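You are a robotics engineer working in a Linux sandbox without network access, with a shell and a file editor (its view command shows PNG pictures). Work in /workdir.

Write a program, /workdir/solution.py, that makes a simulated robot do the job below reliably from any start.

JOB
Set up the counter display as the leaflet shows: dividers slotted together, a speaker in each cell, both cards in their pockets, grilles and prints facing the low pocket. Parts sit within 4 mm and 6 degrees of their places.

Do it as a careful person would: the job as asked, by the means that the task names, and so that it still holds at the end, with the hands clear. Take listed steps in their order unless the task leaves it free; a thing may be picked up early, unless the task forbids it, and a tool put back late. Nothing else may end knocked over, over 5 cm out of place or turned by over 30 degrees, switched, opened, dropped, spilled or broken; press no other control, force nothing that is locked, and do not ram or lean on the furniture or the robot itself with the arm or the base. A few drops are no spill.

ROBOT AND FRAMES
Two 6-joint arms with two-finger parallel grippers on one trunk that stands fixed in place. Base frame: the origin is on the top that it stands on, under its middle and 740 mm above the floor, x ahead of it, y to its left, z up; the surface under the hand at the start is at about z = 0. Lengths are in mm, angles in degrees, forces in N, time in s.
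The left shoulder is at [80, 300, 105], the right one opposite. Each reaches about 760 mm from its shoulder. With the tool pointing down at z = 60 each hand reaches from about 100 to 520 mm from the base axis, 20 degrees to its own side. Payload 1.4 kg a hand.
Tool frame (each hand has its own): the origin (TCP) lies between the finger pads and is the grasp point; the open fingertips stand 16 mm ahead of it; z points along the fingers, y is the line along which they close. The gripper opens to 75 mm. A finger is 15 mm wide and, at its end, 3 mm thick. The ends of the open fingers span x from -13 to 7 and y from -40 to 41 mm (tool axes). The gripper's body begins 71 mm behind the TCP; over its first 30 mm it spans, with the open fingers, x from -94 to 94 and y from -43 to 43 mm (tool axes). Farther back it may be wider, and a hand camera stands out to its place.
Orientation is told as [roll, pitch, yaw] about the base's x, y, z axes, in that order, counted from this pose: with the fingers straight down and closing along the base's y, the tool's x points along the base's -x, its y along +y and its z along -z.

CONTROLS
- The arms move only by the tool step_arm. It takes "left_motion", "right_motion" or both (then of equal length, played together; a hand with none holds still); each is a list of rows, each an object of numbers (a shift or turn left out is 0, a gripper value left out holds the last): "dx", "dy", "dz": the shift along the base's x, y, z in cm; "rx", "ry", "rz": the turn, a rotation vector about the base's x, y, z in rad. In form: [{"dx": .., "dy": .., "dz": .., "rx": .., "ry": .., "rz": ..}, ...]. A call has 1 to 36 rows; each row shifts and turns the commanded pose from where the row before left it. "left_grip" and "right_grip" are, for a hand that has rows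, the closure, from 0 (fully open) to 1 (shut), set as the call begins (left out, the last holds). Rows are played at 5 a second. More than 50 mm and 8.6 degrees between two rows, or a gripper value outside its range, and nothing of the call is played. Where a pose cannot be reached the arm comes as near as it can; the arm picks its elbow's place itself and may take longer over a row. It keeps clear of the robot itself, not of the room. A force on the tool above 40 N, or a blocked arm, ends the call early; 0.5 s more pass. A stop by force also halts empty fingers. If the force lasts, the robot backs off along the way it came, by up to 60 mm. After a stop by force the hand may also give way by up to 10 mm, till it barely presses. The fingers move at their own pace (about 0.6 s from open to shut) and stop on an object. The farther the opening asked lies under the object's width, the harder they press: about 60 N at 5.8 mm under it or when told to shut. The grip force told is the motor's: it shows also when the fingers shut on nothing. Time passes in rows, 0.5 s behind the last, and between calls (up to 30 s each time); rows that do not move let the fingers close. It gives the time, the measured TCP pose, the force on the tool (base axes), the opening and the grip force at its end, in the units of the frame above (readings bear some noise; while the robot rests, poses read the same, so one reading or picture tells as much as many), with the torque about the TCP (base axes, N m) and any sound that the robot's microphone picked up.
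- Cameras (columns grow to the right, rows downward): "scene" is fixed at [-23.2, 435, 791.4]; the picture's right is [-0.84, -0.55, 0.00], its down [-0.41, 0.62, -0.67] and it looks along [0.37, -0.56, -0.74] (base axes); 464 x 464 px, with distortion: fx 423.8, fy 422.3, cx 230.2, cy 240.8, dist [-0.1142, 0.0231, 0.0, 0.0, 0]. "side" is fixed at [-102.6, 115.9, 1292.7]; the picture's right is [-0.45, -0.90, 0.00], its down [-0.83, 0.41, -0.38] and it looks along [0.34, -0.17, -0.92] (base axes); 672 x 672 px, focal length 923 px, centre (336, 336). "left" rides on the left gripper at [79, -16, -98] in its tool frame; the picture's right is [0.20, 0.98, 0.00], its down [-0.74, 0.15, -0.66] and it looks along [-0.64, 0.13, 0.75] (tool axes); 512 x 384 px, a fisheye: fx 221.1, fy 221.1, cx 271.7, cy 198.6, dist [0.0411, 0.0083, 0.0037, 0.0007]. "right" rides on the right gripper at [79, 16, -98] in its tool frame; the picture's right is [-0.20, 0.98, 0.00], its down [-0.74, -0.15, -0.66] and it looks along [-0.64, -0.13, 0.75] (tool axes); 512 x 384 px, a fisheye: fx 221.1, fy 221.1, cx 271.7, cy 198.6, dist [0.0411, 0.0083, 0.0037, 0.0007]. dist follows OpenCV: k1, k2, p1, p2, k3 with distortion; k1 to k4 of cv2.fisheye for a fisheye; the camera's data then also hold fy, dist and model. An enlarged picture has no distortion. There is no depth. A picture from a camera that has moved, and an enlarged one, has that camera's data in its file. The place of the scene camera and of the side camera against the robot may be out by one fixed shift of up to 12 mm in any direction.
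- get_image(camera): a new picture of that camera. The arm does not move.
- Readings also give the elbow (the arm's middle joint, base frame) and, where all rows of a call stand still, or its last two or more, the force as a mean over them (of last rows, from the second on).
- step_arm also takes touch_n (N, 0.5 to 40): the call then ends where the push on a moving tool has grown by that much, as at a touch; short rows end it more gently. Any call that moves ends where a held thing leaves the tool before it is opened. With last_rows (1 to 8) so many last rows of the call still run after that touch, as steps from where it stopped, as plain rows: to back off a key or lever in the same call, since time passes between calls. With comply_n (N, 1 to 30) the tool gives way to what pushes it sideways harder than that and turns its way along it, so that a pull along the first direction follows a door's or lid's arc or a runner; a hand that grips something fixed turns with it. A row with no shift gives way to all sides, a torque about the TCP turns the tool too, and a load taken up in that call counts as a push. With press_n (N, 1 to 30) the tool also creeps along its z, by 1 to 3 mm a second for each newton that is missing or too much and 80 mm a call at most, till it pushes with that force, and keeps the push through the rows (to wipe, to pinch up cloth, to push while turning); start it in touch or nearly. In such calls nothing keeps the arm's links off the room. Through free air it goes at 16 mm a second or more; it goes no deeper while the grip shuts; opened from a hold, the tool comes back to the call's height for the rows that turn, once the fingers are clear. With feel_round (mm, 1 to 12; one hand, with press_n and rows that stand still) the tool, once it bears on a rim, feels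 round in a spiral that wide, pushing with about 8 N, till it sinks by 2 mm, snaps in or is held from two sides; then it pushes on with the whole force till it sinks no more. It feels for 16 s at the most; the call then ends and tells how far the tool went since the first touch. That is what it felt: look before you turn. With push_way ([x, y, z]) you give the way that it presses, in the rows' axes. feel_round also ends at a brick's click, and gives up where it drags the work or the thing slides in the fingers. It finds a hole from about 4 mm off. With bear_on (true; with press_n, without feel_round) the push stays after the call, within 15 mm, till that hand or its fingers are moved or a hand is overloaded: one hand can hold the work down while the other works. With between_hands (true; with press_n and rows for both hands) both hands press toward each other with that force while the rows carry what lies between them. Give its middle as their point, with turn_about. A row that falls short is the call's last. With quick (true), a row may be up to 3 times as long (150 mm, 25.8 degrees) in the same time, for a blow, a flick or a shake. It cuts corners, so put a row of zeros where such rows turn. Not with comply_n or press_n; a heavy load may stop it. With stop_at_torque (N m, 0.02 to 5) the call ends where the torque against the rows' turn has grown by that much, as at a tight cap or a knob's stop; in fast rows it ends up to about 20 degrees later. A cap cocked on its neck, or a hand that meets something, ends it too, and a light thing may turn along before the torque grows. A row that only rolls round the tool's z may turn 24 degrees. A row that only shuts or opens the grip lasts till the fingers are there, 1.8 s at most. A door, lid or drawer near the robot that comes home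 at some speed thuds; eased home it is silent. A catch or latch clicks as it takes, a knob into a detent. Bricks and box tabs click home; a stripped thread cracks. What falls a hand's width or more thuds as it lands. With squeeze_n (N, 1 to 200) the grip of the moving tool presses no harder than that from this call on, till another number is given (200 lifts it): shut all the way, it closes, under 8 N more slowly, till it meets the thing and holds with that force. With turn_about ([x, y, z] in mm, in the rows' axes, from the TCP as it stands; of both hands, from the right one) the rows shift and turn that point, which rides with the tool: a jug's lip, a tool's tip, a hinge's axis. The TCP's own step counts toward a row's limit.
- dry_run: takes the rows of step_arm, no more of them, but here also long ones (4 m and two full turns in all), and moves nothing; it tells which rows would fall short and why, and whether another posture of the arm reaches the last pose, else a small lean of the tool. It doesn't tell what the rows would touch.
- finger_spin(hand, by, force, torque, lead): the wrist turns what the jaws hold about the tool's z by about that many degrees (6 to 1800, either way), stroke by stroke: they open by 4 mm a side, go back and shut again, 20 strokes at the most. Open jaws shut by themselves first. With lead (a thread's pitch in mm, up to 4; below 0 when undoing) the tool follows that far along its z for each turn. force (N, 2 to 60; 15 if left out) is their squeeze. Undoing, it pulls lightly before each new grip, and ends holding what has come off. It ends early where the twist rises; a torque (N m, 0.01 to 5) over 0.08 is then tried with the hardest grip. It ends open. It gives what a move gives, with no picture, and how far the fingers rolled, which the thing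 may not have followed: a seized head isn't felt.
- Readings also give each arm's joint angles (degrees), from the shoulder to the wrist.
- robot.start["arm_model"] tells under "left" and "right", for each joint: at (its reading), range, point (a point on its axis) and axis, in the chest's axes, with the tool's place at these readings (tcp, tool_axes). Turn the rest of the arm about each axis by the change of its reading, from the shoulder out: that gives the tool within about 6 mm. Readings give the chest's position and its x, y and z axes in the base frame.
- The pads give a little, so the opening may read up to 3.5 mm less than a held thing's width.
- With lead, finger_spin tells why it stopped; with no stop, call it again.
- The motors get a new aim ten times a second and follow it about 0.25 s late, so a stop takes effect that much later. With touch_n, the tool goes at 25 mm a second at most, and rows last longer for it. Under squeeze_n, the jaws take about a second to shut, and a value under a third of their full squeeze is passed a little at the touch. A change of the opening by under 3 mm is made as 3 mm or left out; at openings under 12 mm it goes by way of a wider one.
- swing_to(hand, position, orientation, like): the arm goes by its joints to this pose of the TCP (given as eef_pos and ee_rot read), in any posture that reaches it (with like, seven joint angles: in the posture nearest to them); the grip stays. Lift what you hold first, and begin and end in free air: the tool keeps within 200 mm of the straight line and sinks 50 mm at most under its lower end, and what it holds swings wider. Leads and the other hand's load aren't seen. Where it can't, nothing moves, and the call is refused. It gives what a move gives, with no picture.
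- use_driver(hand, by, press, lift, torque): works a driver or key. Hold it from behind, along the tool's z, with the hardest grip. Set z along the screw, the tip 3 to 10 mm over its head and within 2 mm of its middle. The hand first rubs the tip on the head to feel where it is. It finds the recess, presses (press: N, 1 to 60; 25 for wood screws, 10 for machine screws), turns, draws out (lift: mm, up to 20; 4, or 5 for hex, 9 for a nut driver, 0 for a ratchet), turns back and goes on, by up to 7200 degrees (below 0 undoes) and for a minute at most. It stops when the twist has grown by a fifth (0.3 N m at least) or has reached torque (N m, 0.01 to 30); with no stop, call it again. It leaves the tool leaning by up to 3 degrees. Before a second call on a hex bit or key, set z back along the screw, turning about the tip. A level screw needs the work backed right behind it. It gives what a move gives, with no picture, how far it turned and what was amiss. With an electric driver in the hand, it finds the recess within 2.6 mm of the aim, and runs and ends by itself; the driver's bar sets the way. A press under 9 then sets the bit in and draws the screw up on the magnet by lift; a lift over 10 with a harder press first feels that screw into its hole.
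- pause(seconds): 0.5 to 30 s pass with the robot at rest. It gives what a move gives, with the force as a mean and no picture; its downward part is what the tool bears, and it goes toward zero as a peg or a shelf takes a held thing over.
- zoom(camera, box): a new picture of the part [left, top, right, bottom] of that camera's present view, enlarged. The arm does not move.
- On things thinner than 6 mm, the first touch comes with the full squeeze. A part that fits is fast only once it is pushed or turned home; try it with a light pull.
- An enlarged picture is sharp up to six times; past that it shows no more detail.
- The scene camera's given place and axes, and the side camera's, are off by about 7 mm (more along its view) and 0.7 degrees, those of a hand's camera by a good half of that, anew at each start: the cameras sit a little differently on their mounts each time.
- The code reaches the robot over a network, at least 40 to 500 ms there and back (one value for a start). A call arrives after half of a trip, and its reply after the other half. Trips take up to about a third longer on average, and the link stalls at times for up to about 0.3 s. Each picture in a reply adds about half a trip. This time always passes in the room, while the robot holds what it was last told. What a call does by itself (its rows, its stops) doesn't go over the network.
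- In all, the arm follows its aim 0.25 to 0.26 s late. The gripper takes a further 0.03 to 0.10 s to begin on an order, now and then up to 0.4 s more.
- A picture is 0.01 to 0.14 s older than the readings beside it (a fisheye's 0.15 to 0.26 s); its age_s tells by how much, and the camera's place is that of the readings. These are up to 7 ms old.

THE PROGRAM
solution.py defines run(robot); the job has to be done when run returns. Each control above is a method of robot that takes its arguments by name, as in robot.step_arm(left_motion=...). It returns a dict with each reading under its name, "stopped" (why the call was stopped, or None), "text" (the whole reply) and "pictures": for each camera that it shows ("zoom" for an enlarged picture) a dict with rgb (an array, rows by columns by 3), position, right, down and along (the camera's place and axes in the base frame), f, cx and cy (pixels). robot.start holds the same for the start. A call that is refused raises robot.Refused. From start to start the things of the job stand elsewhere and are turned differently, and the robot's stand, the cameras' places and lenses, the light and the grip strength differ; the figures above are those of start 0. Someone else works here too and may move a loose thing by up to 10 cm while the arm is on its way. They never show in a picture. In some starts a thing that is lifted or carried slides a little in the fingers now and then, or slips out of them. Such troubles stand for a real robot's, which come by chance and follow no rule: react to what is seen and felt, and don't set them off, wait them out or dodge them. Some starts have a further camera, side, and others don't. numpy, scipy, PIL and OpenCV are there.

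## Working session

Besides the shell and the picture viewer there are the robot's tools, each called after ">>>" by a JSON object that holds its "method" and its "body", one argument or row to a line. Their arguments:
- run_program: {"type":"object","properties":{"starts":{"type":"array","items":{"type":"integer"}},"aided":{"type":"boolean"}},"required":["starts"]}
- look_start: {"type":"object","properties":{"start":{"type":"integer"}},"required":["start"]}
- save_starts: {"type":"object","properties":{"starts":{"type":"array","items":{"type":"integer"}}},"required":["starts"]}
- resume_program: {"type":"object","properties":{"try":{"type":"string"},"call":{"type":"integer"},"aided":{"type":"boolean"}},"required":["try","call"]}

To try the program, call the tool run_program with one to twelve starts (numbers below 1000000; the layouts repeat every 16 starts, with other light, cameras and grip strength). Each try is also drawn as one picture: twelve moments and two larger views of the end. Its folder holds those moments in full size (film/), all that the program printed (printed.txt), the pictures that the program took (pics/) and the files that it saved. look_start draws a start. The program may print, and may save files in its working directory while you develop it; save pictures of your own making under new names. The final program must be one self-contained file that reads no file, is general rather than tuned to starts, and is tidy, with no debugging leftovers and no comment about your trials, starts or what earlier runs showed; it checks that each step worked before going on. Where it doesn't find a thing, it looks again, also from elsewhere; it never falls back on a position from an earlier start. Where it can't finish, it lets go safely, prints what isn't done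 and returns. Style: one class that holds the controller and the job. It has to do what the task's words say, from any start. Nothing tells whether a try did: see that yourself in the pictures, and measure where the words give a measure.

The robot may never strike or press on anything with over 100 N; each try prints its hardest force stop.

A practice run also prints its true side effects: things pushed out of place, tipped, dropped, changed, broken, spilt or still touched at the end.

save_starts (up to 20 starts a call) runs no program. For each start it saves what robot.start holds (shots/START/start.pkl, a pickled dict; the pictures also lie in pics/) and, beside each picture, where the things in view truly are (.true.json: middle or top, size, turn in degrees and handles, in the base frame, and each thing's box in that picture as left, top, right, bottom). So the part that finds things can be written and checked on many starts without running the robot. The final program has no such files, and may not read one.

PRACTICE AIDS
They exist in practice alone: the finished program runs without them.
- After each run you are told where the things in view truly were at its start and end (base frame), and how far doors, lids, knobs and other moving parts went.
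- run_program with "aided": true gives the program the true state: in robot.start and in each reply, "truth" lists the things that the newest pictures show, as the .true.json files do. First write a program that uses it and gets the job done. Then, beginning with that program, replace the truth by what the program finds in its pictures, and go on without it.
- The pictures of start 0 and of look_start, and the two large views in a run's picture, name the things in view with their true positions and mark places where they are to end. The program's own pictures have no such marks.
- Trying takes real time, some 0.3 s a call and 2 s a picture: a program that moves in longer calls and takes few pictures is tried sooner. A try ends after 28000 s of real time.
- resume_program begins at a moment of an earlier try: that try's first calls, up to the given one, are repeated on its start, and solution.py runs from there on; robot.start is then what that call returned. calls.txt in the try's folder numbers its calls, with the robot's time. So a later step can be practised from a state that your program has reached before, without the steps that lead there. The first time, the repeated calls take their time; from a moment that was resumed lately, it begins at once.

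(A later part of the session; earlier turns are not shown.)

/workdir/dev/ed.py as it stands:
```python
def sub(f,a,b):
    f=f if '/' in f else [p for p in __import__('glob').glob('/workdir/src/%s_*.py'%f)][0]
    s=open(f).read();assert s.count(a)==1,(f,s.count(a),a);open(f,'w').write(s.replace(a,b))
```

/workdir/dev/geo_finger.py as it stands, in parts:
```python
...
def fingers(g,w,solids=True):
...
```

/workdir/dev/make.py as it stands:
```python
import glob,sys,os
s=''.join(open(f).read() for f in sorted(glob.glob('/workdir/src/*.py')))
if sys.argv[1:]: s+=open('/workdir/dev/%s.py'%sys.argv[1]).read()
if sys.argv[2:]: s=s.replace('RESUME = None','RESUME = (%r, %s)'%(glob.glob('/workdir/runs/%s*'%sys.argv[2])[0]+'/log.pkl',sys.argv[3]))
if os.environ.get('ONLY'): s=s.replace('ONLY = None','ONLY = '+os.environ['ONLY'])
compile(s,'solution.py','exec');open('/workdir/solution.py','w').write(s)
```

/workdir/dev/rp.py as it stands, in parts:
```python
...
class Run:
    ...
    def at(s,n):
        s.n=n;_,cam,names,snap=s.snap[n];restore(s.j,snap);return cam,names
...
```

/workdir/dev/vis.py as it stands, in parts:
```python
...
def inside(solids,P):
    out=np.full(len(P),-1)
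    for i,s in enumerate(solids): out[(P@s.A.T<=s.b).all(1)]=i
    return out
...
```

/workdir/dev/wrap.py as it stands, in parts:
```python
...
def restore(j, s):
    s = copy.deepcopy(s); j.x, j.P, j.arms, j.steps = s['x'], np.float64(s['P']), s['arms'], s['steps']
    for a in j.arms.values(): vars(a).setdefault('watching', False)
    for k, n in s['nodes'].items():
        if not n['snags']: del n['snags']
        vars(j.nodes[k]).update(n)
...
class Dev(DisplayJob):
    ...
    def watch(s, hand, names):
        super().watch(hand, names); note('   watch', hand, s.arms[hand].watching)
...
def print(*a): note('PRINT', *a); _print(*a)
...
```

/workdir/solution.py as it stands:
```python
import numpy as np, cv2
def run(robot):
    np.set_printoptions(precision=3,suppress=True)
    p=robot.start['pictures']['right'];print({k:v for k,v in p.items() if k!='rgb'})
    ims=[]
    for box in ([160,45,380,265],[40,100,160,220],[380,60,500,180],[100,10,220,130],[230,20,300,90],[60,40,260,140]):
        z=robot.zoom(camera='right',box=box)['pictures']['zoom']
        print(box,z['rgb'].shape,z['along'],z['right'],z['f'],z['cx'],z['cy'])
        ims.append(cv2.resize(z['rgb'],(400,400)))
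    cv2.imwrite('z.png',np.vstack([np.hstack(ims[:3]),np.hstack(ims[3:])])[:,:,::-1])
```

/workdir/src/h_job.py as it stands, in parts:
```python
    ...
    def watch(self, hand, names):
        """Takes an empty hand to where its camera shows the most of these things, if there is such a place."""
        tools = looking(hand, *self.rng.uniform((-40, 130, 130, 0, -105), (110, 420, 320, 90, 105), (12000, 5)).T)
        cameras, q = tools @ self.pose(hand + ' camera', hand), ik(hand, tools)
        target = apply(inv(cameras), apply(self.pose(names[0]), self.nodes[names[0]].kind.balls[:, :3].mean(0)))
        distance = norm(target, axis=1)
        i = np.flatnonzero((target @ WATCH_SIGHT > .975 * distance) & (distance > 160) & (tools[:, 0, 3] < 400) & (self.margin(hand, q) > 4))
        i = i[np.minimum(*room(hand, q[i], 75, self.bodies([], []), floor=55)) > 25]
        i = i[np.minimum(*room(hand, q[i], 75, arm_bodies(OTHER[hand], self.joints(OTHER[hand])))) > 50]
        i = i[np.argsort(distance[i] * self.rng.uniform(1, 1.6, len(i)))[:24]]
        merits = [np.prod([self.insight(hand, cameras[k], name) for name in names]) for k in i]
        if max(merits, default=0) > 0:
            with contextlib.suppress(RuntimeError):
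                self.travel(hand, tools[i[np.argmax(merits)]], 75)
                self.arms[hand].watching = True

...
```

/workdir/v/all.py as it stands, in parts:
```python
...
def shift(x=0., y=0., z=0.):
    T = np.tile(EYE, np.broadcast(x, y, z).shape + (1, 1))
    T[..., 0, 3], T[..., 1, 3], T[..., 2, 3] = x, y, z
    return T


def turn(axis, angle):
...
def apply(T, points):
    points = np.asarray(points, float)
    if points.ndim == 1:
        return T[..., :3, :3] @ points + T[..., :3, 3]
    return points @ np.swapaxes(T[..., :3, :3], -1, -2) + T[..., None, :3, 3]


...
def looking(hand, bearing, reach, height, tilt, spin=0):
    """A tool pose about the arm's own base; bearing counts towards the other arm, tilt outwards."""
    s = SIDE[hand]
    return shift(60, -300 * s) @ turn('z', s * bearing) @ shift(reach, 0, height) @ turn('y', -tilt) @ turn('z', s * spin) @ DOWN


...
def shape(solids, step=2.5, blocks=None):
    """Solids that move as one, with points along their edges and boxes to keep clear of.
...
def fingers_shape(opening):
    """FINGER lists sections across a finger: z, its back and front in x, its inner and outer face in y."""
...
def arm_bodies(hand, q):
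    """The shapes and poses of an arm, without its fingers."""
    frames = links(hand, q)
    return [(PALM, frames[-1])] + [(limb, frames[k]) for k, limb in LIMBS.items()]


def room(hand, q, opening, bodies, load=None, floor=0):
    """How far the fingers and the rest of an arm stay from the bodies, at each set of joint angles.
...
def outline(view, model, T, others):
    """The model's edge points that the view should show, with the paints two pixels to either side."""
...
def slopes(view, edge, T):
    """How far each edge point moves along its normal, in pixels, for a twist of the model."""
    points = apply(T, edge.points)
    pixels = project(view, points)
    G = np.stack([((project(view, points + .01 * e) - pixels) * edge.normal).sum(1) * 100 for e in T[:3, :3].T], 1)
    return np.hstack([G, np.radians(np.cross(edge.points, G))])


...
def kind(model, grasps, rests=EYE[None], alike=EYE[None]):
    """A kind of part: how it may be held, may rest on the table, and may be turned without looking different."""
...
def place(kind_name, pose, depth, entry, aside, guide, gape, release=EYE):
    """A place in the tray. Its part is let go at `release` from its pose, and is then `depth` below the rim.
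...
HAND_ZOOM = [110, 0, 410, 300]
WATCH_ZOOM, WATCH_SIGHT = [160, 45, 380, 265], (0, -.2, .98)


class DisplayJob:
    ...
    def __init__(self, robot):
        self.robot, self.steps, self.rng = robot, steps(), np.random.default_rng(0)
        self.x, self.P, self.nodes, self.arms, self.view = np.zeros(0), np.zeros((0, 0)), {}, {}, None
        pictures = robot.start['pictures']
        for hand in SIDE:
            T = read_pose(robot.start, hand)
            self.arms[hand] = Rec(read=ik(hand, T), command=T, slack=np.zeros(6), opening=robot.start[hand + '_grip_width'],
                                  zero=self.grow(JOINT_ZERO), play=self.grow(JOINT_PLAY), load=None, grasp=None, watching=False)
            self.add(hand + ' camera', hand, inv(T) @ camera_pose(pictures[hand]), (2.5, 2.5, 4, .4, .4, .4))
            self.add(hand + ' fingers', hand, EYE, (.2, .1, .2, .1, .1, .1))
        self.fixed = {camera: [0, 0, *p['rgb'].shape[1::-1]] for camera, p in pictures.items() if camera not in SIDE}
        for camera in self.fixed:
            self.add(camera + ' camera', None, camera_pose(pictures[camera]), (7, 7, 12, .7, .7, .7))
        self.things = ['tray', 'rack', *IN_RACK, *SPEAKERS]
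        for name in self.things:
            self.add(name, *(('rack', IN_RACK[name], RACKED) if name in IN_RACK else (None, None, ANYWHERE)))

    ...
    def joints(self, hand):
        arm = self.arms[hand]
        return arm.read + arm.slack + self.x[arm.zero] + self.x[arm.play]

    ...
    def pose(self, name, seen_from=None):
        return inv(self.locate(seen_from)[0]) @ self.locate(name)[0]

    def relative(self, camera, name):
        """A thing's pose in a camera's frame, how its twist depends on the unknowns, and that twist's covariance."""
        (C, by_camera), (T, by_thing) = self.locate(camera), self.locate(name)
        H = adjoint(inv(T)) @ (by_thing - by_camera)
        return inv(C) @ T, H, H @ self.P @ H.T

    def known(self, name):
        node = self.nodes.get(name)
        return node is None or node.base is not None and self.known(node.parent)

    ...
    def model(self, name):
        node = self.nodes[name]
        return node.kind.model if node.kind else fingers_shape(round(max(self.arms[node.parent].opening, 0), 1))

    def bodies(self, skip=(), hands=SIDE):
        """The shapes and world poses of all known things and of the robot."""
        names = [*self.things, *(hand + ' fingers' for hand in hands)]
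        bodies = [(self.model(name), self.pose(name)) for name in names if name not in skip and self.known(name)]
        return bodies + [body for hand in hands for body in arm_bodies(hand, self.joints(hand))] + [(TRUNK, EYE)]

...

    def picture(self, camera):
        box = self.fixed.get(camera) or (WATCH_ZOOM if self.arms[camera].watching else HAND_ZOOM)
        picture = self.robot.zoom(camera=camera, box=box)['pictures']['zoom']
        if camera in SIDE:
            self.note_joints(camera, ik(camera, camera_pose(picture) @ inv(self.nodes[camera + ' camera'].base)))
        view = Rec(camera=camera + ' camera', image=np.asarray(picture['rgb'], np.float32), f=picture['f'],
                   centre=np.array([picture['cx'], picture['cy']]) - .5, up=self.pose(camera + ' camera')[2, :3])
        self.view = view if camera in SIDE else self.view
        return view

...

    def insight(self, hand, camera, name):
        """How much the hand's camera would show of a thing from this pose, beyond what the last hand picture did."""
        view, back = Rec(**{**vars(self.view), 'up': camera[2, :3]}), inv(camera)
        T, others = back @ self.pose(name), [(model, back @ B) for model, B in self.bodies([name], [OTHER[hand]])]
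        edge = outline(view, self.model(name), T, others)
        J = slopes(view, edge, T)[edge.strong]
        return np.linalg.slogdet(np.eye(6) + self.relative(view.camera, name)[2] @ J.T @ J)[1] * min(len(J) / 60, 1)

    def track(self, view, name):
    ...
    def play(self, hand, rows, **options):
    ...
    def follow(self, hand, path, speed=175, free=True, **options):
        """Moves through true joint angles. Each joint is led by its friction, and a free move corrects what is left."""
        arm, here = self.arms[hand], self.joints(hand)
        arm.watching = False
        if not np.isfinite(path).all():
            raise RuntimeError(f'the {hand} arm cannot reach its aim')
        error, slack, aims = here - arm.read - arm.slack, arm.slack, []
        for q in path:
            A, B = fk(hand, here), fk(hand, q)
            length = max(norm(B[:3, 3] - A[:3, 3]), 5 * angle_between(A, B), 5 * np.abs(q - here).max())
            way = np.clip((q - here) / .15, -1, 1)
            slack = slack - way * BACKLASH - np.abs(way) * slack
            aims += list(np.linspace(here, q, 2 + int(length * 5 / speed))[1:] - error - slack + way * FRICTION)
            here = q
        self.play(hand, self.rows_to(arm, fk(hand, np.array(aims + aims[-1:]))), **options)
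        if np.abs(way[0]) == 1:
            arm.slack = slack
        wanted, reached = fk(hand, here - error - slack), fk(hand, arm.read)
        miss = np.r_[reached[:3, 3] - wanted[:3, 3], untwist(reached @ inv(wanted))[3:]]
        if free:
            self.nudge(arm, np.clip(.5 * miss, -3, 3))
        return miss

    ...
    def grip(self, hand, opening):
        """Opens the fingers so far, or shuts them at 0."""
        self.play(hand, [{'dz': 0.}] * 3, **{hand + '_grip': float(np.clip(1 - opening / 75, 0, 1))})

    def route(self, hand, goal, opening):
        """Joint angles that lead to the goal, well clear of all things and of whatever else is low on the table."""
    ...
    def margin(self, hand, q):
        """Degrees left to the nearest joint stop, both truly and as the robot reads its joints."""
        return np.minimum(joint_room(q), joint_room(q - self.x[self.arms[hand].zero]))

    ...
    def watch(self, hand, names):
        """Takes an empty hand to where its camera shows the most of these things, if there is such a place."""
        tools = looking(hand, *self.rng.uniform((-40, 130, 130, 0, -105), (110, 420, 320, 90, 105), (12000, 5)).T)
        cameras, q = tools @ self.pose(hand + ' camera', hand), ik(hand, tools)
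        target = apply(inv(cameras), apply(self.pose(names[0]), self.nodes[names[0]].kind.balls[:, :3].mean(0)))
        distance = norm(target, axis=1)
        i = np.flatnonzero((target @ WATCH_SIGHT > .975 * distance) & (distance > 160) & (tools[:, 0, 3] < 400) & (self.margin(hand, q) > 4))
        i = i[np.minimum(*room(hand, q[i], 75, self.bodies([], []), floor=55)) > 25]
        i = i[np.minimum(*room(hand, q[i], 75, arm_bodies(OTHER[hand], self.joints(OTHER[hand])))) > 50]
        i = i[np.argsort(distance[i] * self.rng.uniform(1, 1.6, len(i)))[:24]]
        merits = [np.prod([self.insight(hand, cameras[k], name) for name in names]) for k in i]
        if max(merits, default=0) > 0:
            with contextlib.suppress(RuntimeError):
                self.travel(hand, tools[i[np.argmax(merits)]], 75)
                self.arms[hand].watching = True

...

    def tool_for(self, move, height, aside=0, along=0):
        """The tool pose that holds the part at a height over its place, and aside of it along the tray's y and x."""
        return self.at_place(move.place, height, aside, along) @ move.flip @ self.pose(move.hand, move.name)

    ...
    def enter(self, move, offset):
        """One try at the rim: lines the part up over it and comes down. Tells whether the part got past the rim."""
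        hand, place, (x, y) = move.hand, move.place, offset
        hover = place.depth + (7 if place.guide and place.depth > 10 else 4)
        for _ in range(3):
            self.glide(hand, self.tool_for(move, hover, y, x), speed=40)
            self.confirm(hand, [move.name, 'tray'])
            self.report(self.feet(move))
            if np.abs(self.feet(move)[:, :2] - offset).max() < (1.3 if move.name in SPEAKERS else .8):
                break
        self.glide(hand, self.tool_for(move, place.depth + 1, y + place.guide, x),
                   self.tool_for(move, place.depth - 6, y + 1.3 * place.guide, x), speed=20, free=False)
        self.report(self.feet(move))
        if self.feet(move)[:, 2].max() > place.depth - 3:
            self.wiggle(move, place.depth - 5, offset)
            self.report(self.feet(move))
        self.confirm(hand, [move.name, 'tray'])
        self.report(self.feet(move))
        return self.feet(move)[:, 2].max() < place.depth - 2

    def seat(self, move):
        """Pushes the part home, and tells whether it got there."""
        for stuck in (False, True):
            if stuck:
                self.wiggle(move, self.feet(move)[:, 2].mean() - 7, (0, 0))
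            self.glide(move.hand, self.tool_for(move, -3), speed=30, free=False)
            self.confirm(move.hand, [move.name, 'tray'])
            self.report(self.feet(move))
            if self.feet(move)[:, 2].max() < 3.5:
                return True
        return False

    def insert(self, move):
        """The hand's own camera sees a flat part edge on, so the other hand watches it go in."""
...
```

```bash
cd /workdir && cat > /tmp/e2.py <<'E'
import sys; sys.path.insert(0,'dev')
from ed import sub
sub('e','''WATCH_ZOOM, WATCH_SIGHT = [160, 45, 380, 265], (0, -.2, .98)
''','''WATCH_RADIUS = 115
''')
sub('e','''self.x, self.P, self.nodes, self.arms, self.view = np.zeros(0), np.zeros((0, 0)), {}, {}, None
        pictures = robot.start['pictures']
''','''self.x, self.P, self.nodes, self.arms, self.last_camera = np.zeros(0), np.zeros((0, 0)), {}, {}, None
        pictures = robot.start['pictures']
''')
sub('e','watching=False)','watching=None)')
sub('e','''    def picture(self, camera):
        box = self.fixed.get(camera) or (WATCH_ZOOM if self.arms[camera].watching else HAND_ZOOM)
''','''    def middle(self, name):
        return apply(self.pose(name), (self.model(name).lo + self.model(name).hi) / 2)

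    def zoom_box(self, hand):
        """The part of a hand's fisheye picture that shows the thing that it watches, or else its fingers."""
        name, lens = self.arms[hand].watching, self.robot.start['pictures'][hand]
        if not name or not self.known(name):
            return HAND_ZOOM
        point = apply(inv(self.pose(hand + ' camera')), self.middle(name))
        half = np.clip(lens['f'] * np.arctan(WATCH_RADIUS / norm(point)), 45, 110)
        centre = (lens['cx'], lens['cy']) + lens['f'] * np.arccos(point[2] / norm(point)) * point[:2] / norm(point[:2])
        centre = np.clip(centre, half, np.array(lens['rgb'].shape[1::-1]) - half)
        return np.r_[centre - half, centre + half].round().astype(int).tolist()

    def picture(self, camera):
        box = self.fixed.get(camera) or self.zoom_box(camera)
''')
sub('e','''        self.view = view if camera in SIDE else self.view
''','''        self.last_camera = view.camera
''')
sub('e','''    def insight(self, hand, camera, name):
        """How much the hand's camera would show of a thing from this pose, beyond what the last hand picture did."""
        view, back = Rec(**{**vars(self.view), 'up': camera[2, :3]}), inv(camera)
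        T, others = back @ self.pose(name), [(model, back @ B) for model, B in self.bodies([name], [OTHER[hand]])]
        edge = outline(view, self.model(name), T, others)
        J = slopes(view, edge, T)[edge.strong]
        return np.linalg.slogdet(np.eye(6) + self.relative(view.camera, name)[2] @ J.T @ J)[1] * min(len(J) / 60, 1)
''','''    def insight(self, hand, tool, names):
        """How much the hand's camera would show of these things from a tool pose, beyond what the last picture did."""
        camera = tool @ self.pose(hand + ' camera', hand)
        back, merit = inv(camera), 1
        point = apply(back, self.middle(names[0]))
        f = 256 * point[2] / WATCH_RADIUS
        view = Rec(image=np.empty((512, 512, 0)), f=f, centre=256 - f * point[:2] / point[2], up=camera[2, :3])
        for name in names:
            others = self.bodies([name], [OTHER[hand]]) + [(fingers_shape(75), tool), (PALM, tool)]
            edge = outline(view, self.model(name), back @ self.pose(name), [(model, back @ T) for model, T in others])
            J = slopes(view, edge, back @ self.pose(name))[edge.strong]
            merit *= np.linalg.slogdet(np.eye(6) + self.relative(self.last_camera, name)[2] @ J.T @ J)[1] * min(len(J) / 60, 1)
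        return merit
''')
sub('f','arm.watching = False','arm.watching = None')
sub('f','''        """Opens the fingers so far, or shuts them at 0."""
        self.play(hand, [{'dz': 0.}] * 3, **{hand + '_grip': float(np.clip(1 - opening / 75, 0, 1))})
''','''        """Opens the fingers so far, or shuts them at 0. After a stop by force the hand gives way, and they go on."""
        for _ in range(3):
            with contextlib.suppress(RuntimeError):
                return self.play(hand, [{'dz': 0.}] * 3, **{hand + '_grip': float(np.clip(1 - opening / 75, 0, 1))})
''')
sub('h','''        cameras, q = tools @ self.pose(hand + ' camera', hand), ik(hand, tools)
        target = apply(inv(cameras), apply(self.pose(names[0]), self.nodes[names[0]].kind.balls[:, :3].mean(0)))
        distance = norm(target, axis=1)
        i = np.flatnonzero((target @ WATCH_SIGHT > .975 * distance) & (distance > 160) & (tools[:, 0, 3] < 400) & (self.margin(hand, q) > 4))
''','''        target, q = apply(inv(tools @ self.pose(hand + ' camera', hand)), self.middle(names[0])), ik(hand, tools)
        distance = norm(target, axis=1)
        aslant = np.degrees(np.arccos(target @ (0, -.14, .99) / distance))
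        i = np.flatnonzero((aslant < 36) & (distance > 160) & (tools[:, 0, 3] < 400) & (self.margin(hand, q) > 4))
        i = i[np.argsort((distance * (1 + aslant / 50))[i] * self.rng.uniform(1, 2, len(i)))]
''')
sub('h','''self.joints(OTHER[hand])))) > 50]
        i = i[np.argsort(distance[i] * self.rng.uniform(1, 1.6, len(i)))[:24]]
        merits = [np.prod([self.insight(hand, cameras[k], name) for name in names]) for k in i]
''','''self.joints(OTHER[hand])))) > 50][:32]
        merits = [self.insight(hand, tools[k], names) for k in i]
''')
sub('h','self.arms[hand].watching = True','self.arms[hand].watching = names[0]')
sub('h','''        return self.feet(move)[:, 2].max() < place.depth - 2
''','''        return self.inside(move, place.depth - 2)
''')
sub('h','''            if self.feet(move)[:, 2].max() < 3.5:
                return True
''','''            if self.inside(move, 10 if move.name in SPEAKERS else 3.5):
                return True
''')
sub('h','''        """Pushes the part home, and tells whether it got there."""''','''        """Pushes the part home, and tells whether it got there. Beside a speaker the fingers may meet the rim just before."""''')
sub('h','''    def tool_for(self''','''    def inside(self, move, height):
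        feet = self.feet(move)
        return feet[:, 2].max() < height and np.abs(feet[:, :2].mean(0)).max() < (6 if move.name in SPEAKERS else 3.5)

    def tool_for(self''')
E
python3 /tmp/e2.py && sed -i "s/setdefault('watching', False)/setdefault('watching', None)/" dev/wrap.py && export OMP_NUM_THREADS=1 && cat > /tmp/w.py <<'E'
import sys
sys.argv=sys.argv[:1]
exec(open('/workdir/dev/rp.py').read())
def probe(tag,n,hand,names):
    R=Run(tag);R.at(n);j=R.j;j.picture(R.snap[n][1]);t=time.time()
    ms=[];ins=j.insight
    j.insight=lambda *a:(ms.append(ins(*a)),ms[-1])[1]
    def travel(h,T,o):
        print('  go',T[:3,3],'route',len(j.route(h,ik(h,T),75)));j.arms[h].read=ik(h,T)-j.x[j.arms[h].zero]
    j.travel=travel;j.watch(hand,names)
    print(tag,n,j.arms[hand].watching,len(ms),np.sort(ms)[::-4].round(),j.zoom_box(hand),'%.1fs'%(time.time()-t),norm(j.pose(hand+' camera')[:3,3]-j.middle(names[0])).round())
probe('022_start8',298,'right',['header card','tray'])
probe('022_start11',38,'left',['long divider','tray'])
probe('022_start9',36,'left',['long divider','tray'])
probe('022_start14',34,'left',['long divider','tray'])
E
python3 /tmp/w.py
```

```text
  go [ 332.18 -321.54  258.33] route 1
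022_start8 298 header card 2 [9.] [316, 188, 446, 318] 0.3s 382.0
022_start11 38 False 0 [] [110, 0, 410, 300] 0.2s 343.0
022_start9 36 False 0 [] [110, 0, 410, 300] 0.2s 353.0
  go [223.32  59.21 142.2 ] route 1
022_start14 34 long divider 32 [754. 685. 676. 623. 597. 537. 489. 459.] [172, 59, 325, 211] 0.9s 320.0
```

```bash
cd /workdir && sed -n 1,147p src/a_geom.py | sed -n 18,147p
```

```text
from scipy.sparse.csgraph import dijkstra
from scipy.spatial import ConvexHull
from scipy.spatial.distance import cdist
from scipy.spatial.transform import Rotation

norm = np.linalg.norm


# ---------------------------------------------------------------- poses

EYE = np.eye(4)


def shift(x=0., y=0., z=0.):
    T = np.tile(EYE, np.broadcast(x, y, z).shape + (1, 1))
    T[..., 0, 3], T[..., 1, 3], T[..., 2, 3] = x, y, z
    return T


def turn(axis, angle):
    i, j = {'x': (1, 2), 'y': (2, 0), 'z': (0, 1)}[axis]
    T = np.tile(EYE, np.shape(angle) + (1, 1))
    T[..., i, i] = T[..., j, j] = np.cos(np.radians(angle))
    T[..., j, i] = np.sin(np.radians(angle))
    T[..., i, j] = -T[..., j, i]
    return T


def frame(x, y, z, origin):
    T = shift(*origin)
    T[:3, :3] = Rotation.from_matrix(np.column_stack([x, y, z])).as_matrix()
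    return T


inv = np.linalg.inv


def apply(T, points):
    points = np.asarray(points, float)
    if points.ndim == 1:
        return T[..., :3, :3] @ points + T[..., :3, 3]
    return points @ np.swapaxes(T[..., :3, :3], -1, -2) + T[..., None, :3, 3]


def twist(v):
    """The pose of a shift v[:3] and a rotation vector v[3:]."""
    v = np.array(v, float)
    T = shift(v[..., 0], v[..., 1], v[..., 2])
    T[..., :3, :3] = Rotation.from_rotvec(v[..., 3:], degrees=True).as_matrix()
    return T


def untwist(T):
    return np.concatenate([T[..., :3, 3], Rotation.from_matrix(T[..., :3, :3]).as_rotvec(degrees=True)], -1)


def adjoint(T):
    """Takes a small twist from a frame to the one that it stands in."""
    A = np.zeros((6, 6))
    A[:3, :3] = A[3:, 3:] = T[:3, :3]
    A[:3, 3:] = np.radians(np.cross(T[:3, 3], T[:3, :3].T).T)
    return A


def between(A, B, count):
    """Poses on the straight way from A to B, without A."""
    return A @ twist(np.linspace(0, untwist(inv(A) @ B), count + 1)[1:])


def angle_between(A, B):
    return np.degrees(np.arccos(np.clip(((A[..., :3, :3] * B[..., :3, :3]).sum((-1, -2)) - 1) / 2, -1, 1)))


# ---------------------------------------------------------------- the arms

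SIDE = {'right': 1, 'left': -1}
OTHER = {'left': 'right', 'right': 'left'}
DOWN = np.diag([-1., 1., -1., 1.])
JOINT_MIN = np.array([-148, -88, 2, -88, 15, -118.])
JOINT_MAX = np.array([173, 118, 175, 88, 165, 118.])


def links(hand, q):
    """The frames of the six links and of the tool."""
    s, q = SIDE[hand], np.moveaxis(q, -1, 0)
    steps = (shift(60, -300 * s, 105) @ turn('z', s * q[0]), shift(20) @ turn('y', q[1]),
             shift(z=264) @ turn('y', q[2] - 90), shift(245, 0, 60) @ turn('y', q[3] - 90),
             shift(z=-74) @ turn('x', s * (90 - q[4])), turn('z', -s * q[5]), shift(-44, 0, -166.25) @ DOWN)
    return list(itertools.accumulate(steps, np.matmul))


def fk(hand, q):
    return links(hand, q)[-1]


def ik(hand, T):
    """The joint angles for a tool pose; not numbers where it is too far."""
    s = SIDE[hand]
    x, y, z = np.moveaxis(apply(T, (-44, 0, -166.25)) - (60, -300 * s, 105), -1, 0)
    swing = np.degrees(np.arctan2(y, x))
    M = turn('z', -swing) @ T @ DOWN
    pitch, roll = np.arctan2(M[..., 0, 2], M[..., 2, 2]), -np.arcsin(np.clip(M[..., 1, 2], -1, 1))
    spin = np.arctan2(M[..., 1, 0], M[..., 1, 1])
    r, z = np.hypot(x, y) - 20 + 74 * np.sin(pitch), z + 74 * np.cos(pitch)
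    d, upper, fore = np.hypot(r, z), 264., np.hypot(245, 60)
    with np.errstate(invalid='ignore'):
        shoulder = np.arctan2(r, z) - np.arccos((upper ** 2 + d ** 2 - fore ** 2) / (2 * upper * d))
        elbow = np.pi - np.arccos((upper ** 2 + fore ** 2 - d ** 2) / (2 * upper * fore)) + np.arctan2(60, 245)
    angles = (s * np.radians(swing), shoulder, elbow, pitch - shoulder - elbow + np.pi, np.pi / 2 - s * roll, -s * spin)
    return np.degrees(np.stack(angles, -1))


def joint_room(q):
    """Degrees left to the nearest joint stop, or to the stretched elbow."""
    room = np.minimum(np.minimum(q - JOINT_MIN, JOINT_MAX - q).min(-1), (q[..., 2] - 22) / 2)
    return np.nan_to_num(room, nan=-99)


def read_pose(reply, hand):
    T = shift(*reply[hand + '_eef_pos'])
    T[:3, :3] = Rotation.from_euler('xyz', reply[hand + '_ee_rot'], degrees=True).as_matrix()
    return T @ DOWN


def looking(hand, bearing, reach, height, tilt, spin=0):
    """A tool pose about the arm's own base; bearing counts towards the other arm, tilt outwards."""
    s = SIDE[hand]
    return shift(60, -300 * s) @ turn('z', s * bearing) @ shift(reach, 0, height) @ turn('y', -tilt) @ turn('z', s * spin) @ DOWN
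```

```bash
cd /workdir && python3 - <<'E'
import re
s=open('src/h_job.py').read()
a=s.index("        tools = looking(hand, *self.rng");b=s.index("        i = i[np.minimum(*room(hand, q[i], 75, self.bodies([], [])")
s=s[:a]+'''        distance, azimuth, slope, roll, down, aside = self.rng.uniform((170, 0, 15, 0, 0, -20), (450, 360, 85, 360, 28, 20), (12000, 6)).T
        cameras = shift(*self.middle(names[0])) @ turn('z', azimuth) @ turn('y', 90 + slope) @ shift(z=-distance)
        tools = cameras @ turn('z', roll) @ turn('x', -down) @ turn('y', aside) @ self.pose(hand, hand + ' camera')
        q = ik(hand, tools)
        i = np.flatnonzero((self.margin(hand, q) > 4) & (np.minimum(tools, cameras)[:, 0, 3] > 90) & (tools[:, 0, 3] < 400))
        i = i[np.argsort(distance[i] * self.rng.uniform(1, 2, len(i)))][:600]
'''+s[b:]
open('src/h_job.py','w').write(s)
E
export OMP_NUM_THREADS=1; sed -i "s/print('  go',T\[:3,3\]/print('  go',T[:3,3],ik(h,T).round()/" /tmp/w.py; python3 /tmp/w.py
```

```text
  go [ 333.93 -168.23  177.94] [ -4.   5. 106.  70.  41.  56.] route 2
022_start8 298 header card 3 [264.] [108, 0, 323, 215] 0.2s 218.0
022_start11 38 False 0 [] [110, 0, 410, 300] 0.1s 343.0
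022_start9 36 False 0 [] [110, 0, 410, 300] 0.1s 353.0
  go [399.06  91.61 212.03] [ 16.   7.  88.  64.  38. -99.] route 1
022_start14 34 long divider 5 [690. 371.] [149, 60, 276, 187] 0.2s 390.0
```

```bash
cd /workdir && export OMP_NUM_THREADS=1 && cat > /tmp/w2.py <<'E'
import sys
sys.argv=sys.argv[:1]
exec(open('/workdir/dev/rp.py').read())
def probe(tag,n,hand,names):
    R=Run(tag);R.at(n);self=R.j
    distance, azimuth, slope, roll, down, aside = self.rng.uniform((170, 0, 15, 0, 0, -30), (550, 360, 85, 360, 28, 30), (60000, 6)).T
    cameras = shift(*self.middle(names[0])) @ turn('z', azimuth) @ turn('y', 90 + slope) @ shift(z=-distance)
    tools = cameras @ turn('z', roll) @ turn('x', -down) @ turn('y', aside) @ self.pose(hand, hand + ' camera')
    q = ik(hand, tools)
    i = np.flatnonzero((self.margin(hand, q) > 4));c=[len(i)]
    i=i[(np.minimum(tools, cameras)[i, 0, 3] > 90) & (tools[i, 0, 3] < 400)];c.append(len(i))
    i = i[np.minimum(*room(hand, q[i], 75, self.bodies([], []), floor=55)) > 25];c.append(len(i))
    d=np.minimum(*room(hand, q[i], 75, arm_bodies(OTHER[hand], self.joints(OTHER[hand]))))
    print(tag,c,(d>50).sum(),(d>35).sum(),(d>20).sum(),self.joints(OTHER[hand]).round(),self.middle(names[0]).round())
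    i=i[d>35][:6]
    print(np.c_[tools[i,:3,3],q[i],distance[i],slope[i],down[i],aside[i]].round())
probe('022_start8',298,'right',['header card','tray'])
probe('022_start11',38,'left',['long divider','tray'])
probe('022_start14',34,'left',['long divider','tray'])
E
python3 /tmp/w2.py
```

```text
022_start8 [2399, 2146, 847] 44 94 170 [ 78.  31.  62.  83. 120.  83.] [280. -83. 119.]
[[ 247. -261.  153.   -4.  -18.  114.   78.   62.  -47.  304.   18.    2.  -19.]
 [ 333. -121.  276.   12.  -14.   99.   61.   61.   88.  276.   84.   12.   27.]
 [ 332. -187.  147.    9.    6.   96.   70.   63.  -10.  199.   33.   24.  -28.]
 [ 352. -173.  199.   -5.    4.  103.   67.   39.   55.  235.   59.   25.   23.]
 [ 342. -123.  261.   10.   -9.   98.   61.   58.   78.  259.   82.   16.   29.]
 [ 323. -209.  327.  -17.  -12.   97.   77.   28.   66.  358.   63.   11.   27.]]
022_start11 [4042, 3056, 1382] 3 5 11 [ 71.  34.  73.  53.  86. -10.] [201.  82.  56.]
[[372. 109. 177.   9.  14.  93.  76.  48. 105. 326.  47.   2. -23.]
 [297. 302. 194. -45. -16. 130.  77.  31.  87. 387.  40.   2. -27.]
 [335. 257. 125. -23.   6. 118.  76.  46.  98. 339.  31.  12. -27.]
 [312. 336. 180. -49.  -2. 126.  81.  29.  82. 415.  33.   0. -26.]
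 [364. 145. 122.   2.  22.  98.  77.  46.  84. 291.  39.  12. -28.]]
022_start14 [4441, 3700, 2421] 231 314 426 [ 46.  11.  99.  69.  89. -43.] [ 282. -120.   80.]
[[214.  51. 248.  29. -14. 109.  52.  31.   6. 362.  30.  15. -18.]
 [201.  92. 225.  21. -17. 113.  64.  29.  -9. 391.  25.  13. -11.]
 [236. 149. 215.  69. -33. 121.  56. 126. -21. 418.  22.   1.  25.]
 [184. 156. 230.  96. -48. 128.  62. 137. -36. 456.  23.  10.   8.]
 [245.  69. 262.  49. -16.  93.  62.  83.  -9. 374.  33.  27.  12.]
 [151.  81. 315.  30. -17.  93.  82.  35.  18. 460.  39.   5. -13.]]
```

```bash
cd /workdir && python3 - <<'E'
import sys; sys.path.insert(0,'dev')
from ed import sub
sub('h','(170, 0, 15, 0, 0, -20), (450, 360, 85, 360, 28, 20), (12000, 6)','(170, 0, 15, 0, -5, -45), (480, 360, 85, 360, 28, 45), (60000, 6)')
sub('h','''        i = i[np.argsort(distance[i] * self.rng.uniform(1, 2, len(i)))][:600]
''','''        i = i[np.argsort((distance + 4 * np.abs(aside))[i] * self.rng.uniform(1, 2, len(i)))]
''')
sub('h','''self.joints(OTHER[hand])))) > 50][:32]''','''self.joints(OTHER[hand])))) > 45][:32]''')
E
export OMP_NUM_THREADS=1; python3 /tmp/w.py
```

```text
  go [ 339.13 -193.58  172.1 ] [ -3. -17. 122.  55.  60. 109.] route 2
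022_start8 298 header card 32 [365. 316. 310. 280. 266. 250. 182.  42.] [46, 10, 259, 224] 1.3s 220.0
  go [235.02 399.63 198.76] [-44. -31. 113.  80.  58. -94.] route 1
022_start11 38 long divider 29 [425. 355. 271. 250. 217. 173. 141.  13.] [50, 119, 166, 235] 1.3s 430.0
  go [324.2  338.97 131.69] [-37. -13. 128.  63.  54. 112.] route 2
022_start9 36 long divider 32 [445. 356. 307. 286. 278. 260. 221. 190.] [371, 112, 501, 241] 1.6s 380.0
  go [250.56  89.55 210.76] [ 58. -39. 130.  29. 103. -15.] route 1
022_start14 34 long divider 32 [761. 657. 623. 585. 568. 551. 449. 235.] [107, 26, 249, 168] 1.2s 346.0
```

```bash
cd /workdir && sed -i "s/for a in j.arms.values(): vars(a).setdefault('watching', None)/for a in j.arms.values(): a.watching = a.watching if isinstance(getattr(a, 'watching', None), str) else None/" dev/wrap.py && python3 dev/make.py wrap
```

```text
(no output)
```

>>> {"method": "run_program", "body": {
  "starts": [8,25,27,30,28,21]
}}

```text
start 8: the program ran to its end; ended at 614 s after 415 calls; force stops 0; side effects: none; picture: runs/024_start8/film.png
truly, at the start (base frame, mm): blue display tray middle [271.0, -170.0, 21.0], turned 5.0 degrees; long divider middle [365.0, -356.0, 21.0], turned -180.0 degrees; short divider middle [436.0, -292.0, 21.0], turned -180.0 degrees; short divider middle [294.0, -292.0, 21.0], turned -180.0 degrees; small red speaker middle [458.0, -174.0, 34.0], turned 45.0 degrees; small red speaker middle [223.0, 76.0, 34.0], turned 169.0 degrees; small yellow speaker middle [352.0, 126.0, 34.0], turned -62.0 degrees; small yellow speaker middle [431.0, 14.0, 34.0], turned -104.0 degrees; small blue speaker middle [253.0, -35.0, 34.0], turned 144.0 degrees; small blue speaker middle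 [510.0, 163.0, 34.0], turned 107.0 degrees; header card middle [365.0, -388.0, 74.0], turned -180.0 degrees; price card middle [300.0, -324.0, 24.0], turned -180.0 degrees; circuit board middle [375.0, -495.0, 22.0], turned -93.0 degrees; battery pack middle [245.0, -500.0, 8.0], turned -86.0 degrees; white battery clip middle [305.0, -535.0, 7.0], turned -90.0 degrees; leaflet middle [627.0, -122.0, 133.0], turned -89.0 degrees
truly, at the end (base frame, mm): blue display tray middle [270.0, -162.0, 21.0], turned 5.0 degrees; long divider middle [269.0, -161.0, 19.0], turned -175.0 degrees; short divider middle [305.0, -158.0, 19.0], turned -86.0 degrees; short divider middle [234.0, -164.0, 19.0], turned -86.0 degrees; small red speaker middle [197.0, -138.0, 38.0], turned 5.0 degrees; small red speaker middle [201.0, -199.0, 38.0], turned 5.0 degrees; small yellow speaker middle [270.0, -190.0, 38.0], turned 5.0 degrees; small yellow speaker middle [268.0, -132.0, 38.0], turned 5.0 degrees; small blue speaker middle [343.0, -186.0, 38.0], turned 5.0 degrees; small blue speaker middle [339.0, -126.0, 38.0], turned 5.0 degrees; header card middle [265.0, -99.0, 72.0], turned 5.0 degrees; price card middle [276.0, -224.0, 22.0], turned 5.0 degrees; red wireless module middle [305.0, -468.0, 5.0], turned -90.0 degrees; battery pack middle [245.0, -500.0, 8.0], turned -86.0 degrees; white battery clip middle [305.0, -535.0, 7.0], turned -90.0 degrees; circuit board middle [375.0, -495.0, 22.0], turned -93.0 degrees
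The display is set up.

start 25: the program ran to its end; ended at 1200 s after 700 calls; force stops 0; side effects: none; picture: runs/024_start25/film.png
truly, at the start (base frame, mm): blue display tray middle [201.0, 78.0, 21.0], turned -69.0 degrees; long divider middle [365.0, -156.0, 21.0], turned -180.0 degrees; short divider middle [436.0, -92.0, 21.0], turned -180.0 degrees; short divider middle [294.0, -92.0, 21.0], turned -180.0 degrees; small red speaker middle [434.0, -31.0, 34.0], turned 5.0 degrees; small red speaker middle [219.0, 259.0, 34.0], turned -95.0 degrees; small yellow speaker middle [472.0, 177.0, 34.0], turned 74.0 degrees; small yellow speaker middle [298.0, 343.0, 34.0], turned 102.0 degrees; small blue speaker middle [414.0, 78.0, 34.0], turned -166.0 degrees; small blue speaker middle [396.0, 290.0, 34.0], turned -102.0 degrees; header card middle [365.0, -188.0, 74.0], turned -180.0 degrees; price card middle [300.0, -124.0, 24.0], turned -180.0 degrees; circuit board middle [375.0, -295.0, 22.0], turned -93.0 degrees; white battery clip middle [305.0, -335.0, 7.0], turned -90.0 degrees; red wireless module middle [305.0, -268.0, 5.0], turned -90.0 degrees; battery pack middle [245.0, -300.0, 8.0], turned -86.0 degrees
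truly, at the end (base frame, mm): blue display tray middle [250.0, 55.0, 21.0], turned -63.0 degrees; long divider middle [250.0, 56.0, 19.0], turned 117.0 degrees; short divider middle [233.0, 88.0, 19.0], turned -153.0 degrees; short divider middle [266.0, 24.0, 19.0], turned -154.0 degrees; small red speaker middle [190.0, 105.0, 38.0], turned -63.0 degrees; small red speaker middle [243.0, 133.0, 38.0], turned -63.0 degrees; small yellow speaker middle [224.0, 44.0, 38.0], turned -63.0 degrees; small yellow speaker middle [277.0, 69.0, 38.0], turned -63.0 degrees; small blue speaker middle [309.0, 6.0, 38.0], turned -63.0 degrees; small blue speaker middle [253.0, -21.0, 38.0], turned -63.0 degrees; header card middle [305.0, 85.0, 72.0], turned -63.0 degrees; price card middle [193.0, 26.0, 22.0], turned -63.0 degrees; white battery clip middle [305.0, -335.0, 7.0], turned -90.0 degrees; battery pack middle [245.0, -300.0, 8.0], turned -86.0 degrees; red wireless module middle [305.0, -268.0, 5.0], turned -90.0 degrees; circuit board middle [375.0, -295.0, 22.0], turned -93.0 degrees
Trouble: the long divider does not go in.
Trouble: the long divider does not go in.
Trouble: the long divider does not go in.
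Trouble: the left arm was stopped: stopped in row 5 (left hand): the held thing left the tool; the commanded pose is now the measured one.
The display is set up.

start 27: the program ran to its end; ended at 533 s after 371 calls; force stops 0; side effects: none; picture: runs/024_start27/film.png
truly, at the start (base frame, mm): blue display tray middle [183.0, 77.0, 21.0], turned 81.0 degrees; long divider middle [365.0, -156.0, 21.0], turned -180.0 degrees; short divider middle [436.0, -92.0, 21.0], turned -180.0 degrees; short divider middle [294.0, -92.0, 21.0], turned -180.0 degrees; small red speaker middle [476.0, 133.0, 34.0], turned 156.0 degrees; small red speaker middle [286.0, 276.0, 34.0], turned 119.0 degrees; small yellow speaker middle [249.0, 398.0, 34.0], turned -160.0 degrees; small yellow speaker middle [359.0, 94.0, 34.0], turned 61.0 degrees; small blue speaker middle [454.0, 242.0, 34.0], turned -122.0 degrees; small blue speaker middle [383.0, 430.0, 34.0], turned -53.0 degrees; header card middle [365.0, -188.0, 74.0], turned -180.0 degrees; price card middle [300.0, -124.0, 24.0], turned -180.0 degrees; circuit board middle [375.0, -295.0, 22.0], turned -93.0 degrees; white battery clip middle [305.0, -335.0, 7.0], turned -90.0 degrees; red wireless module middle [305.0, -268.0, 5.0], turned -90.0 degrees; battery pack middle [245.0, -300.0, 8.0], turned -86.0 degrees
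truly, at the end (base frame, mm): blue display tray middle [182.0, 67.0, 21.0], turned 83.0 degrees; long divider middle [182.0, 68.0, 19.0], turned -97.0 degrees; short divider middle [186.0, 104.0, 19.0], turned 173.0 degrees; short divider middle [178.0, 33.0, 19.0], turned 173.0 degrees; small red speaker middle [205.0, -5.0, 38.0], turned 83.0 degrees; small red speaker middle [144.0, 2.0, 38.0], turned 83.0 degrees; small yellow speaker middle [152.0, 72.0, 38.0], turned 83.0 degrees; small yellow speaker middle [211.0, 66.0, 38.0], turned 83.0 degrees; small blue speaker middle [160.0, 143.0, 38.0], turned 83.0 degrees; small blue speaker middle [221.0, 134.0, 38.0], turned 83.0 degrees; header card middle [120.0, 76.0, 72.0], turned 83.0 degrees; price card middle [244.0, 61.0, 22.0], turned 83.0 degrees; white battery clip middle [305.0, -335.0, 7.0], turned -90.0 degrees; battery pack middle [245.0, -300.0, 8.0], turned -86.0 degrees; long grey shell middle [290.0, -500.0, 28.0], turned -90.0 degrees; red wireless module middle [305.0, -268.0, 5.0], turned -90.0 degrees
The display is set up.

start 30: the program ran to its end; ended at 672 s after 373 calls; force stops 0; side effects: none; picture: runs/024_start30/film.png
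truly, at the start (base frame, mm): blue display tray middle [269.0, -123.0, 21.0], turned -93.0 degrees; long divider middle [365.0, -356.0, 21.0], turned -180.0 degrees; short divider middle [436.0, -292.0, 21.0], turned -180.0 degrees; short divider middle [294.0, -292.0, 21.0], turned -180.0 degrees; small red speaker middle [431.0, -205.0, 34.0], turned -75.0 degrees; small red speaker middle [378.0, 158.0, 34.0], turned 177.0 degrees; small yellow speaker middle [380.0, 44.0, 34.0], turned 172.0 degrees; small yellow speaker middle [133.0, -77.0, 34.0], turned 36.0 degrees; small blue speaker middle [470.0, -98.0, 34.0], turned -159.0 degrees; small blue speaker middle [524.0, 234.0, 34.0], turned -7.0 degrees; header card middle [365.0, -388.0, 74.0], turned -180.0 degrees; price card middle [300.0, -324.0, 24.0], turned -180.0 degrees; red wireless module middle [305.0, -468.0, 5.0], turned -90.0 degrees; circuit board middle [375.0, -495.0, 22.0], turned -93.0 degrees; battery pack middle [245.0, -500.0, 8.0], turned -86.0 degrees; leaflet middle [628.0, -113.0, 133.0], turned -89.0 degrees
truly, at the end (base frame, mm): blue display tray middle [274.0, -124.0, 21.0], turned -92.0 degrees; long divider middle [274.0, -125.0, 19.0], turned -92.0 degrees; short divider middle [273.0, -161.0, 19.0], turned 178.0 degrees; short divider middle [275.0, -89.0, 19.0], turned -179.0 degrees; small red speaker middle [306.0, -53.0, 38.0], turned -92.0 degrees; small red speaker middle [247.0, -51.0, 38.0], turned -93.0 degrees; small yellow speaker middle [245.0, -125.0, 38.0], turned -92.0 degrees; small yellow speaker middle [304.0, -124.0, 38.0], turned -92.0 degrees; small blue speaker middle [302.0, -198.0, 38.0], turned -92.0 degrees; small blue speaker middle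 [240.0, -195.0, 38.0], turned -92.0 degrees; header card middle [337.0, -125.0, 72.0], turned -92.0 degrees; price card middle [211.0, -122.0, 22.0], turned -92.0 degrees; red wireless module middle [305.0, -468.0, 5.0], turned -90.0 degrees; battery pack middle [245.0, -500.0, 8.0], turned -86.0 degrees; white battery clip middle [305.0, -535.0, 7.0], turned -90.0 degrees; circuit board middle [375.0, -495.0, 22.0], turned -93.0 degrees
The display is set up.

start 28: the program ran to its end; ended at 676 s after 347 calls; force stops 0; side effects: none; picture: runs/024_start28/film.png
truly, at the start (base frame, mm): blue display tray middle [208.0, -197.0, 21.0], turned -91.0 degrees; long divider middle [265.0, -406.0, 21.0], turned -180.0 degrees; short divider middle [336.0, -342.0, 21.0], turned -180.0 degrees; short divider middle [194.0, -342.0, 21.0], turned -180.0 degrees; small red speaker middle [337.0, -246.0, 34.0], turned -112.0 degrees; small red speaker middle [68.0, -110.0, 34.0], turned -32.0 degrees; small yellow speaker middle [339.0, -38.0, 34.0], turned -80.0 degrees; small yellow speaker middle [172.0, 124.0, 34.0], turned -82.0 degrees; small blue speaker middle [245.0, 23.0, 34.0], turned 156.0 degrees; small blue speaker middle [117.0, -10.0, 34.0], turned -122.0 degrees; header card middle [265.0, -438.0, 74.0], turned -180.0 degrees; price card middle [200.0, -374.0, 24.0], turned -180.0 degrees; leaflet middle [501.0, -100.0, 133.0], turned -93.0 degrees; circuit board middle [275.0, -545.0, 22.0], turned -93.0 degrees; red wireless module middle [205.0, -518.0, 5.0], turned -90.0 degrees; white battery clip middle [205.0, -585.0, 7.0], turned -90.0 degrees
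truly, at the end (base frame, mm): blue display tray middle [218.0, -203.0, 21.0], turned -90.0 degrees; long divider middle [218.0, -204.0, 19.0], turned -90.0 degrees; short divider middle [218.0, -167.0, 19.0], turned -180.0 degrees; short divider middle [219.0, -240.0, 19.0], turned -178.0 degrees; small red speaker middle [247.0, -132.0, 38.0], turned -90.0 degrees; small red speaker middle [190.0, -131.0, 38.0], turned -90.0 degrees; small yellow speaker middle [249.0, -203.0, 38.0], turned -90.0 degrees; small yellow speaker middle [189.0, -206.0, 38.0], turned -89.0 degrees; small blue speaker middle [249.0, -276.0, 38.0], turned -90.0 degrees; small blue speaker middle [188.0, -276.0, 38.0], turned -89.0 degrees; header card middle [281.0, -203.0, 72.0], turned -90.0 degrees; price card middle [154.0, -205.0, 22.0], turned -90.0 degrees; red wireless module middle [205.0, -518.0, 5.0], turned -90.0 degrees; circuit board middle [275.0, -545.0, 22.0], turned -93.0 degrees; battery pack middle [145.0, -550.0, 8.0], turned -86.0 degrees; white battery clip middle [205.0, -585.0, 7.0], turned -90.0 degrees
Trouble: the right arm was stopped: stopped in row 8 (right hand): the held thing left the tool; the commanded pose is now the measured one.
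The display is set up.

start 21: the program ran to its end; ended at 613 s after 361 calls; force stops 0; side effects: none; picture: runs/024_start21/film.png
truly, at the start (base frame, mm): blue display tray middle [192.0, -127.0, 21.0], turned -78.0 degrees; long divider middle [365.0, -356.0, 21.0], turned -180.0 degrees; short divider middle [436.0, -292.0, 21.0], turned -180.0 degrees; short divider middle [294.0, -292.0, 21.0], turned -180.0 degrees; small red speaker middle [459.0, -170.0, 34.0], turned 138.0 degrees; small red speaker middle [351.0, -42.0, 34.0], turned 63.0 degrees; small yellow speaker middle [257.0, 212.0, 34.0], turned -79.0 degrees; small yellow speaker middle [367.0, 89.0, 34.0], turned -68.0 degrees; small blue speaker middle [451.0, -20.0, 34.0], turned -38.0 degrees; small blue speaker middle [406.0, 193.0, 34.0], turned 39.0 degrees; header card middle [365.0, -388.0, 74.0], turned -180.0 degrees; price card middle [300.0, -324.0, 24.0], turned -180.0 degrees; red wireless module middle [305.0, -468.0, 5.0], turned -90.0 degrees; circuit board middle [375.0, -495.0, 22.0], turned -93.0 degrees; leaflet middle [629.0, -130.0, 133.0], turned -90.0 degrees; battery pack middle [245.0, -500.0, 8.0], turned -86.0 degrees
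truly, at the end (base frame, mm): blue display tray middle [199.0, -125.0, 21.0], turned -77.0 degrees; long divider middle [199.0, -124.0, 19.0], turned -77.0 degrees; short divider middle [207.0, -160.0, 19.0], turned -166.0 degrees; short divider middle [191.0, -90.0, 19.0], turned -168.0 degrees; small red speaker middle [212.0, -48.0, 38.0], turned -77.0 degrees; small red speaker middle [154.0, -60.0, 38.0], turned -77.0 degrees; small yellow speaker middle [172.0, -132.0, 38.0], turned -77.0 degrees; small yellow speaker middle [228.0, -119.0, 38.0], turned -77.0 degrees; small blue speaker middle [245.0, -189.0, 38.0], turned -77.0 degrees; small blue speaker middle [185.0, -202.0, 38.0], turned -77.0 degrees; header card middle [260.0, -111.0, 72.0], turned -77.0 degrees; price card middle [137.0, -138.0, 22.0], turned -77.0 degrees; red wireless module middle [305.0, -468.0, 5.0], turned -90.0 degrees; battery pack middle [245.0, -500.0, 8.0], turned -86.0 degrees; white battery clip middle [305.0, -535.0, 7.0], turned -90.0 degrees; circuit board middle [375.0, -495.0, 22.0], turned -93.0 degrees
Trouble: the yellow speaker 1 has moved.
Trouble: the yellow speaker 1 has moved.
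The display is set up.
```

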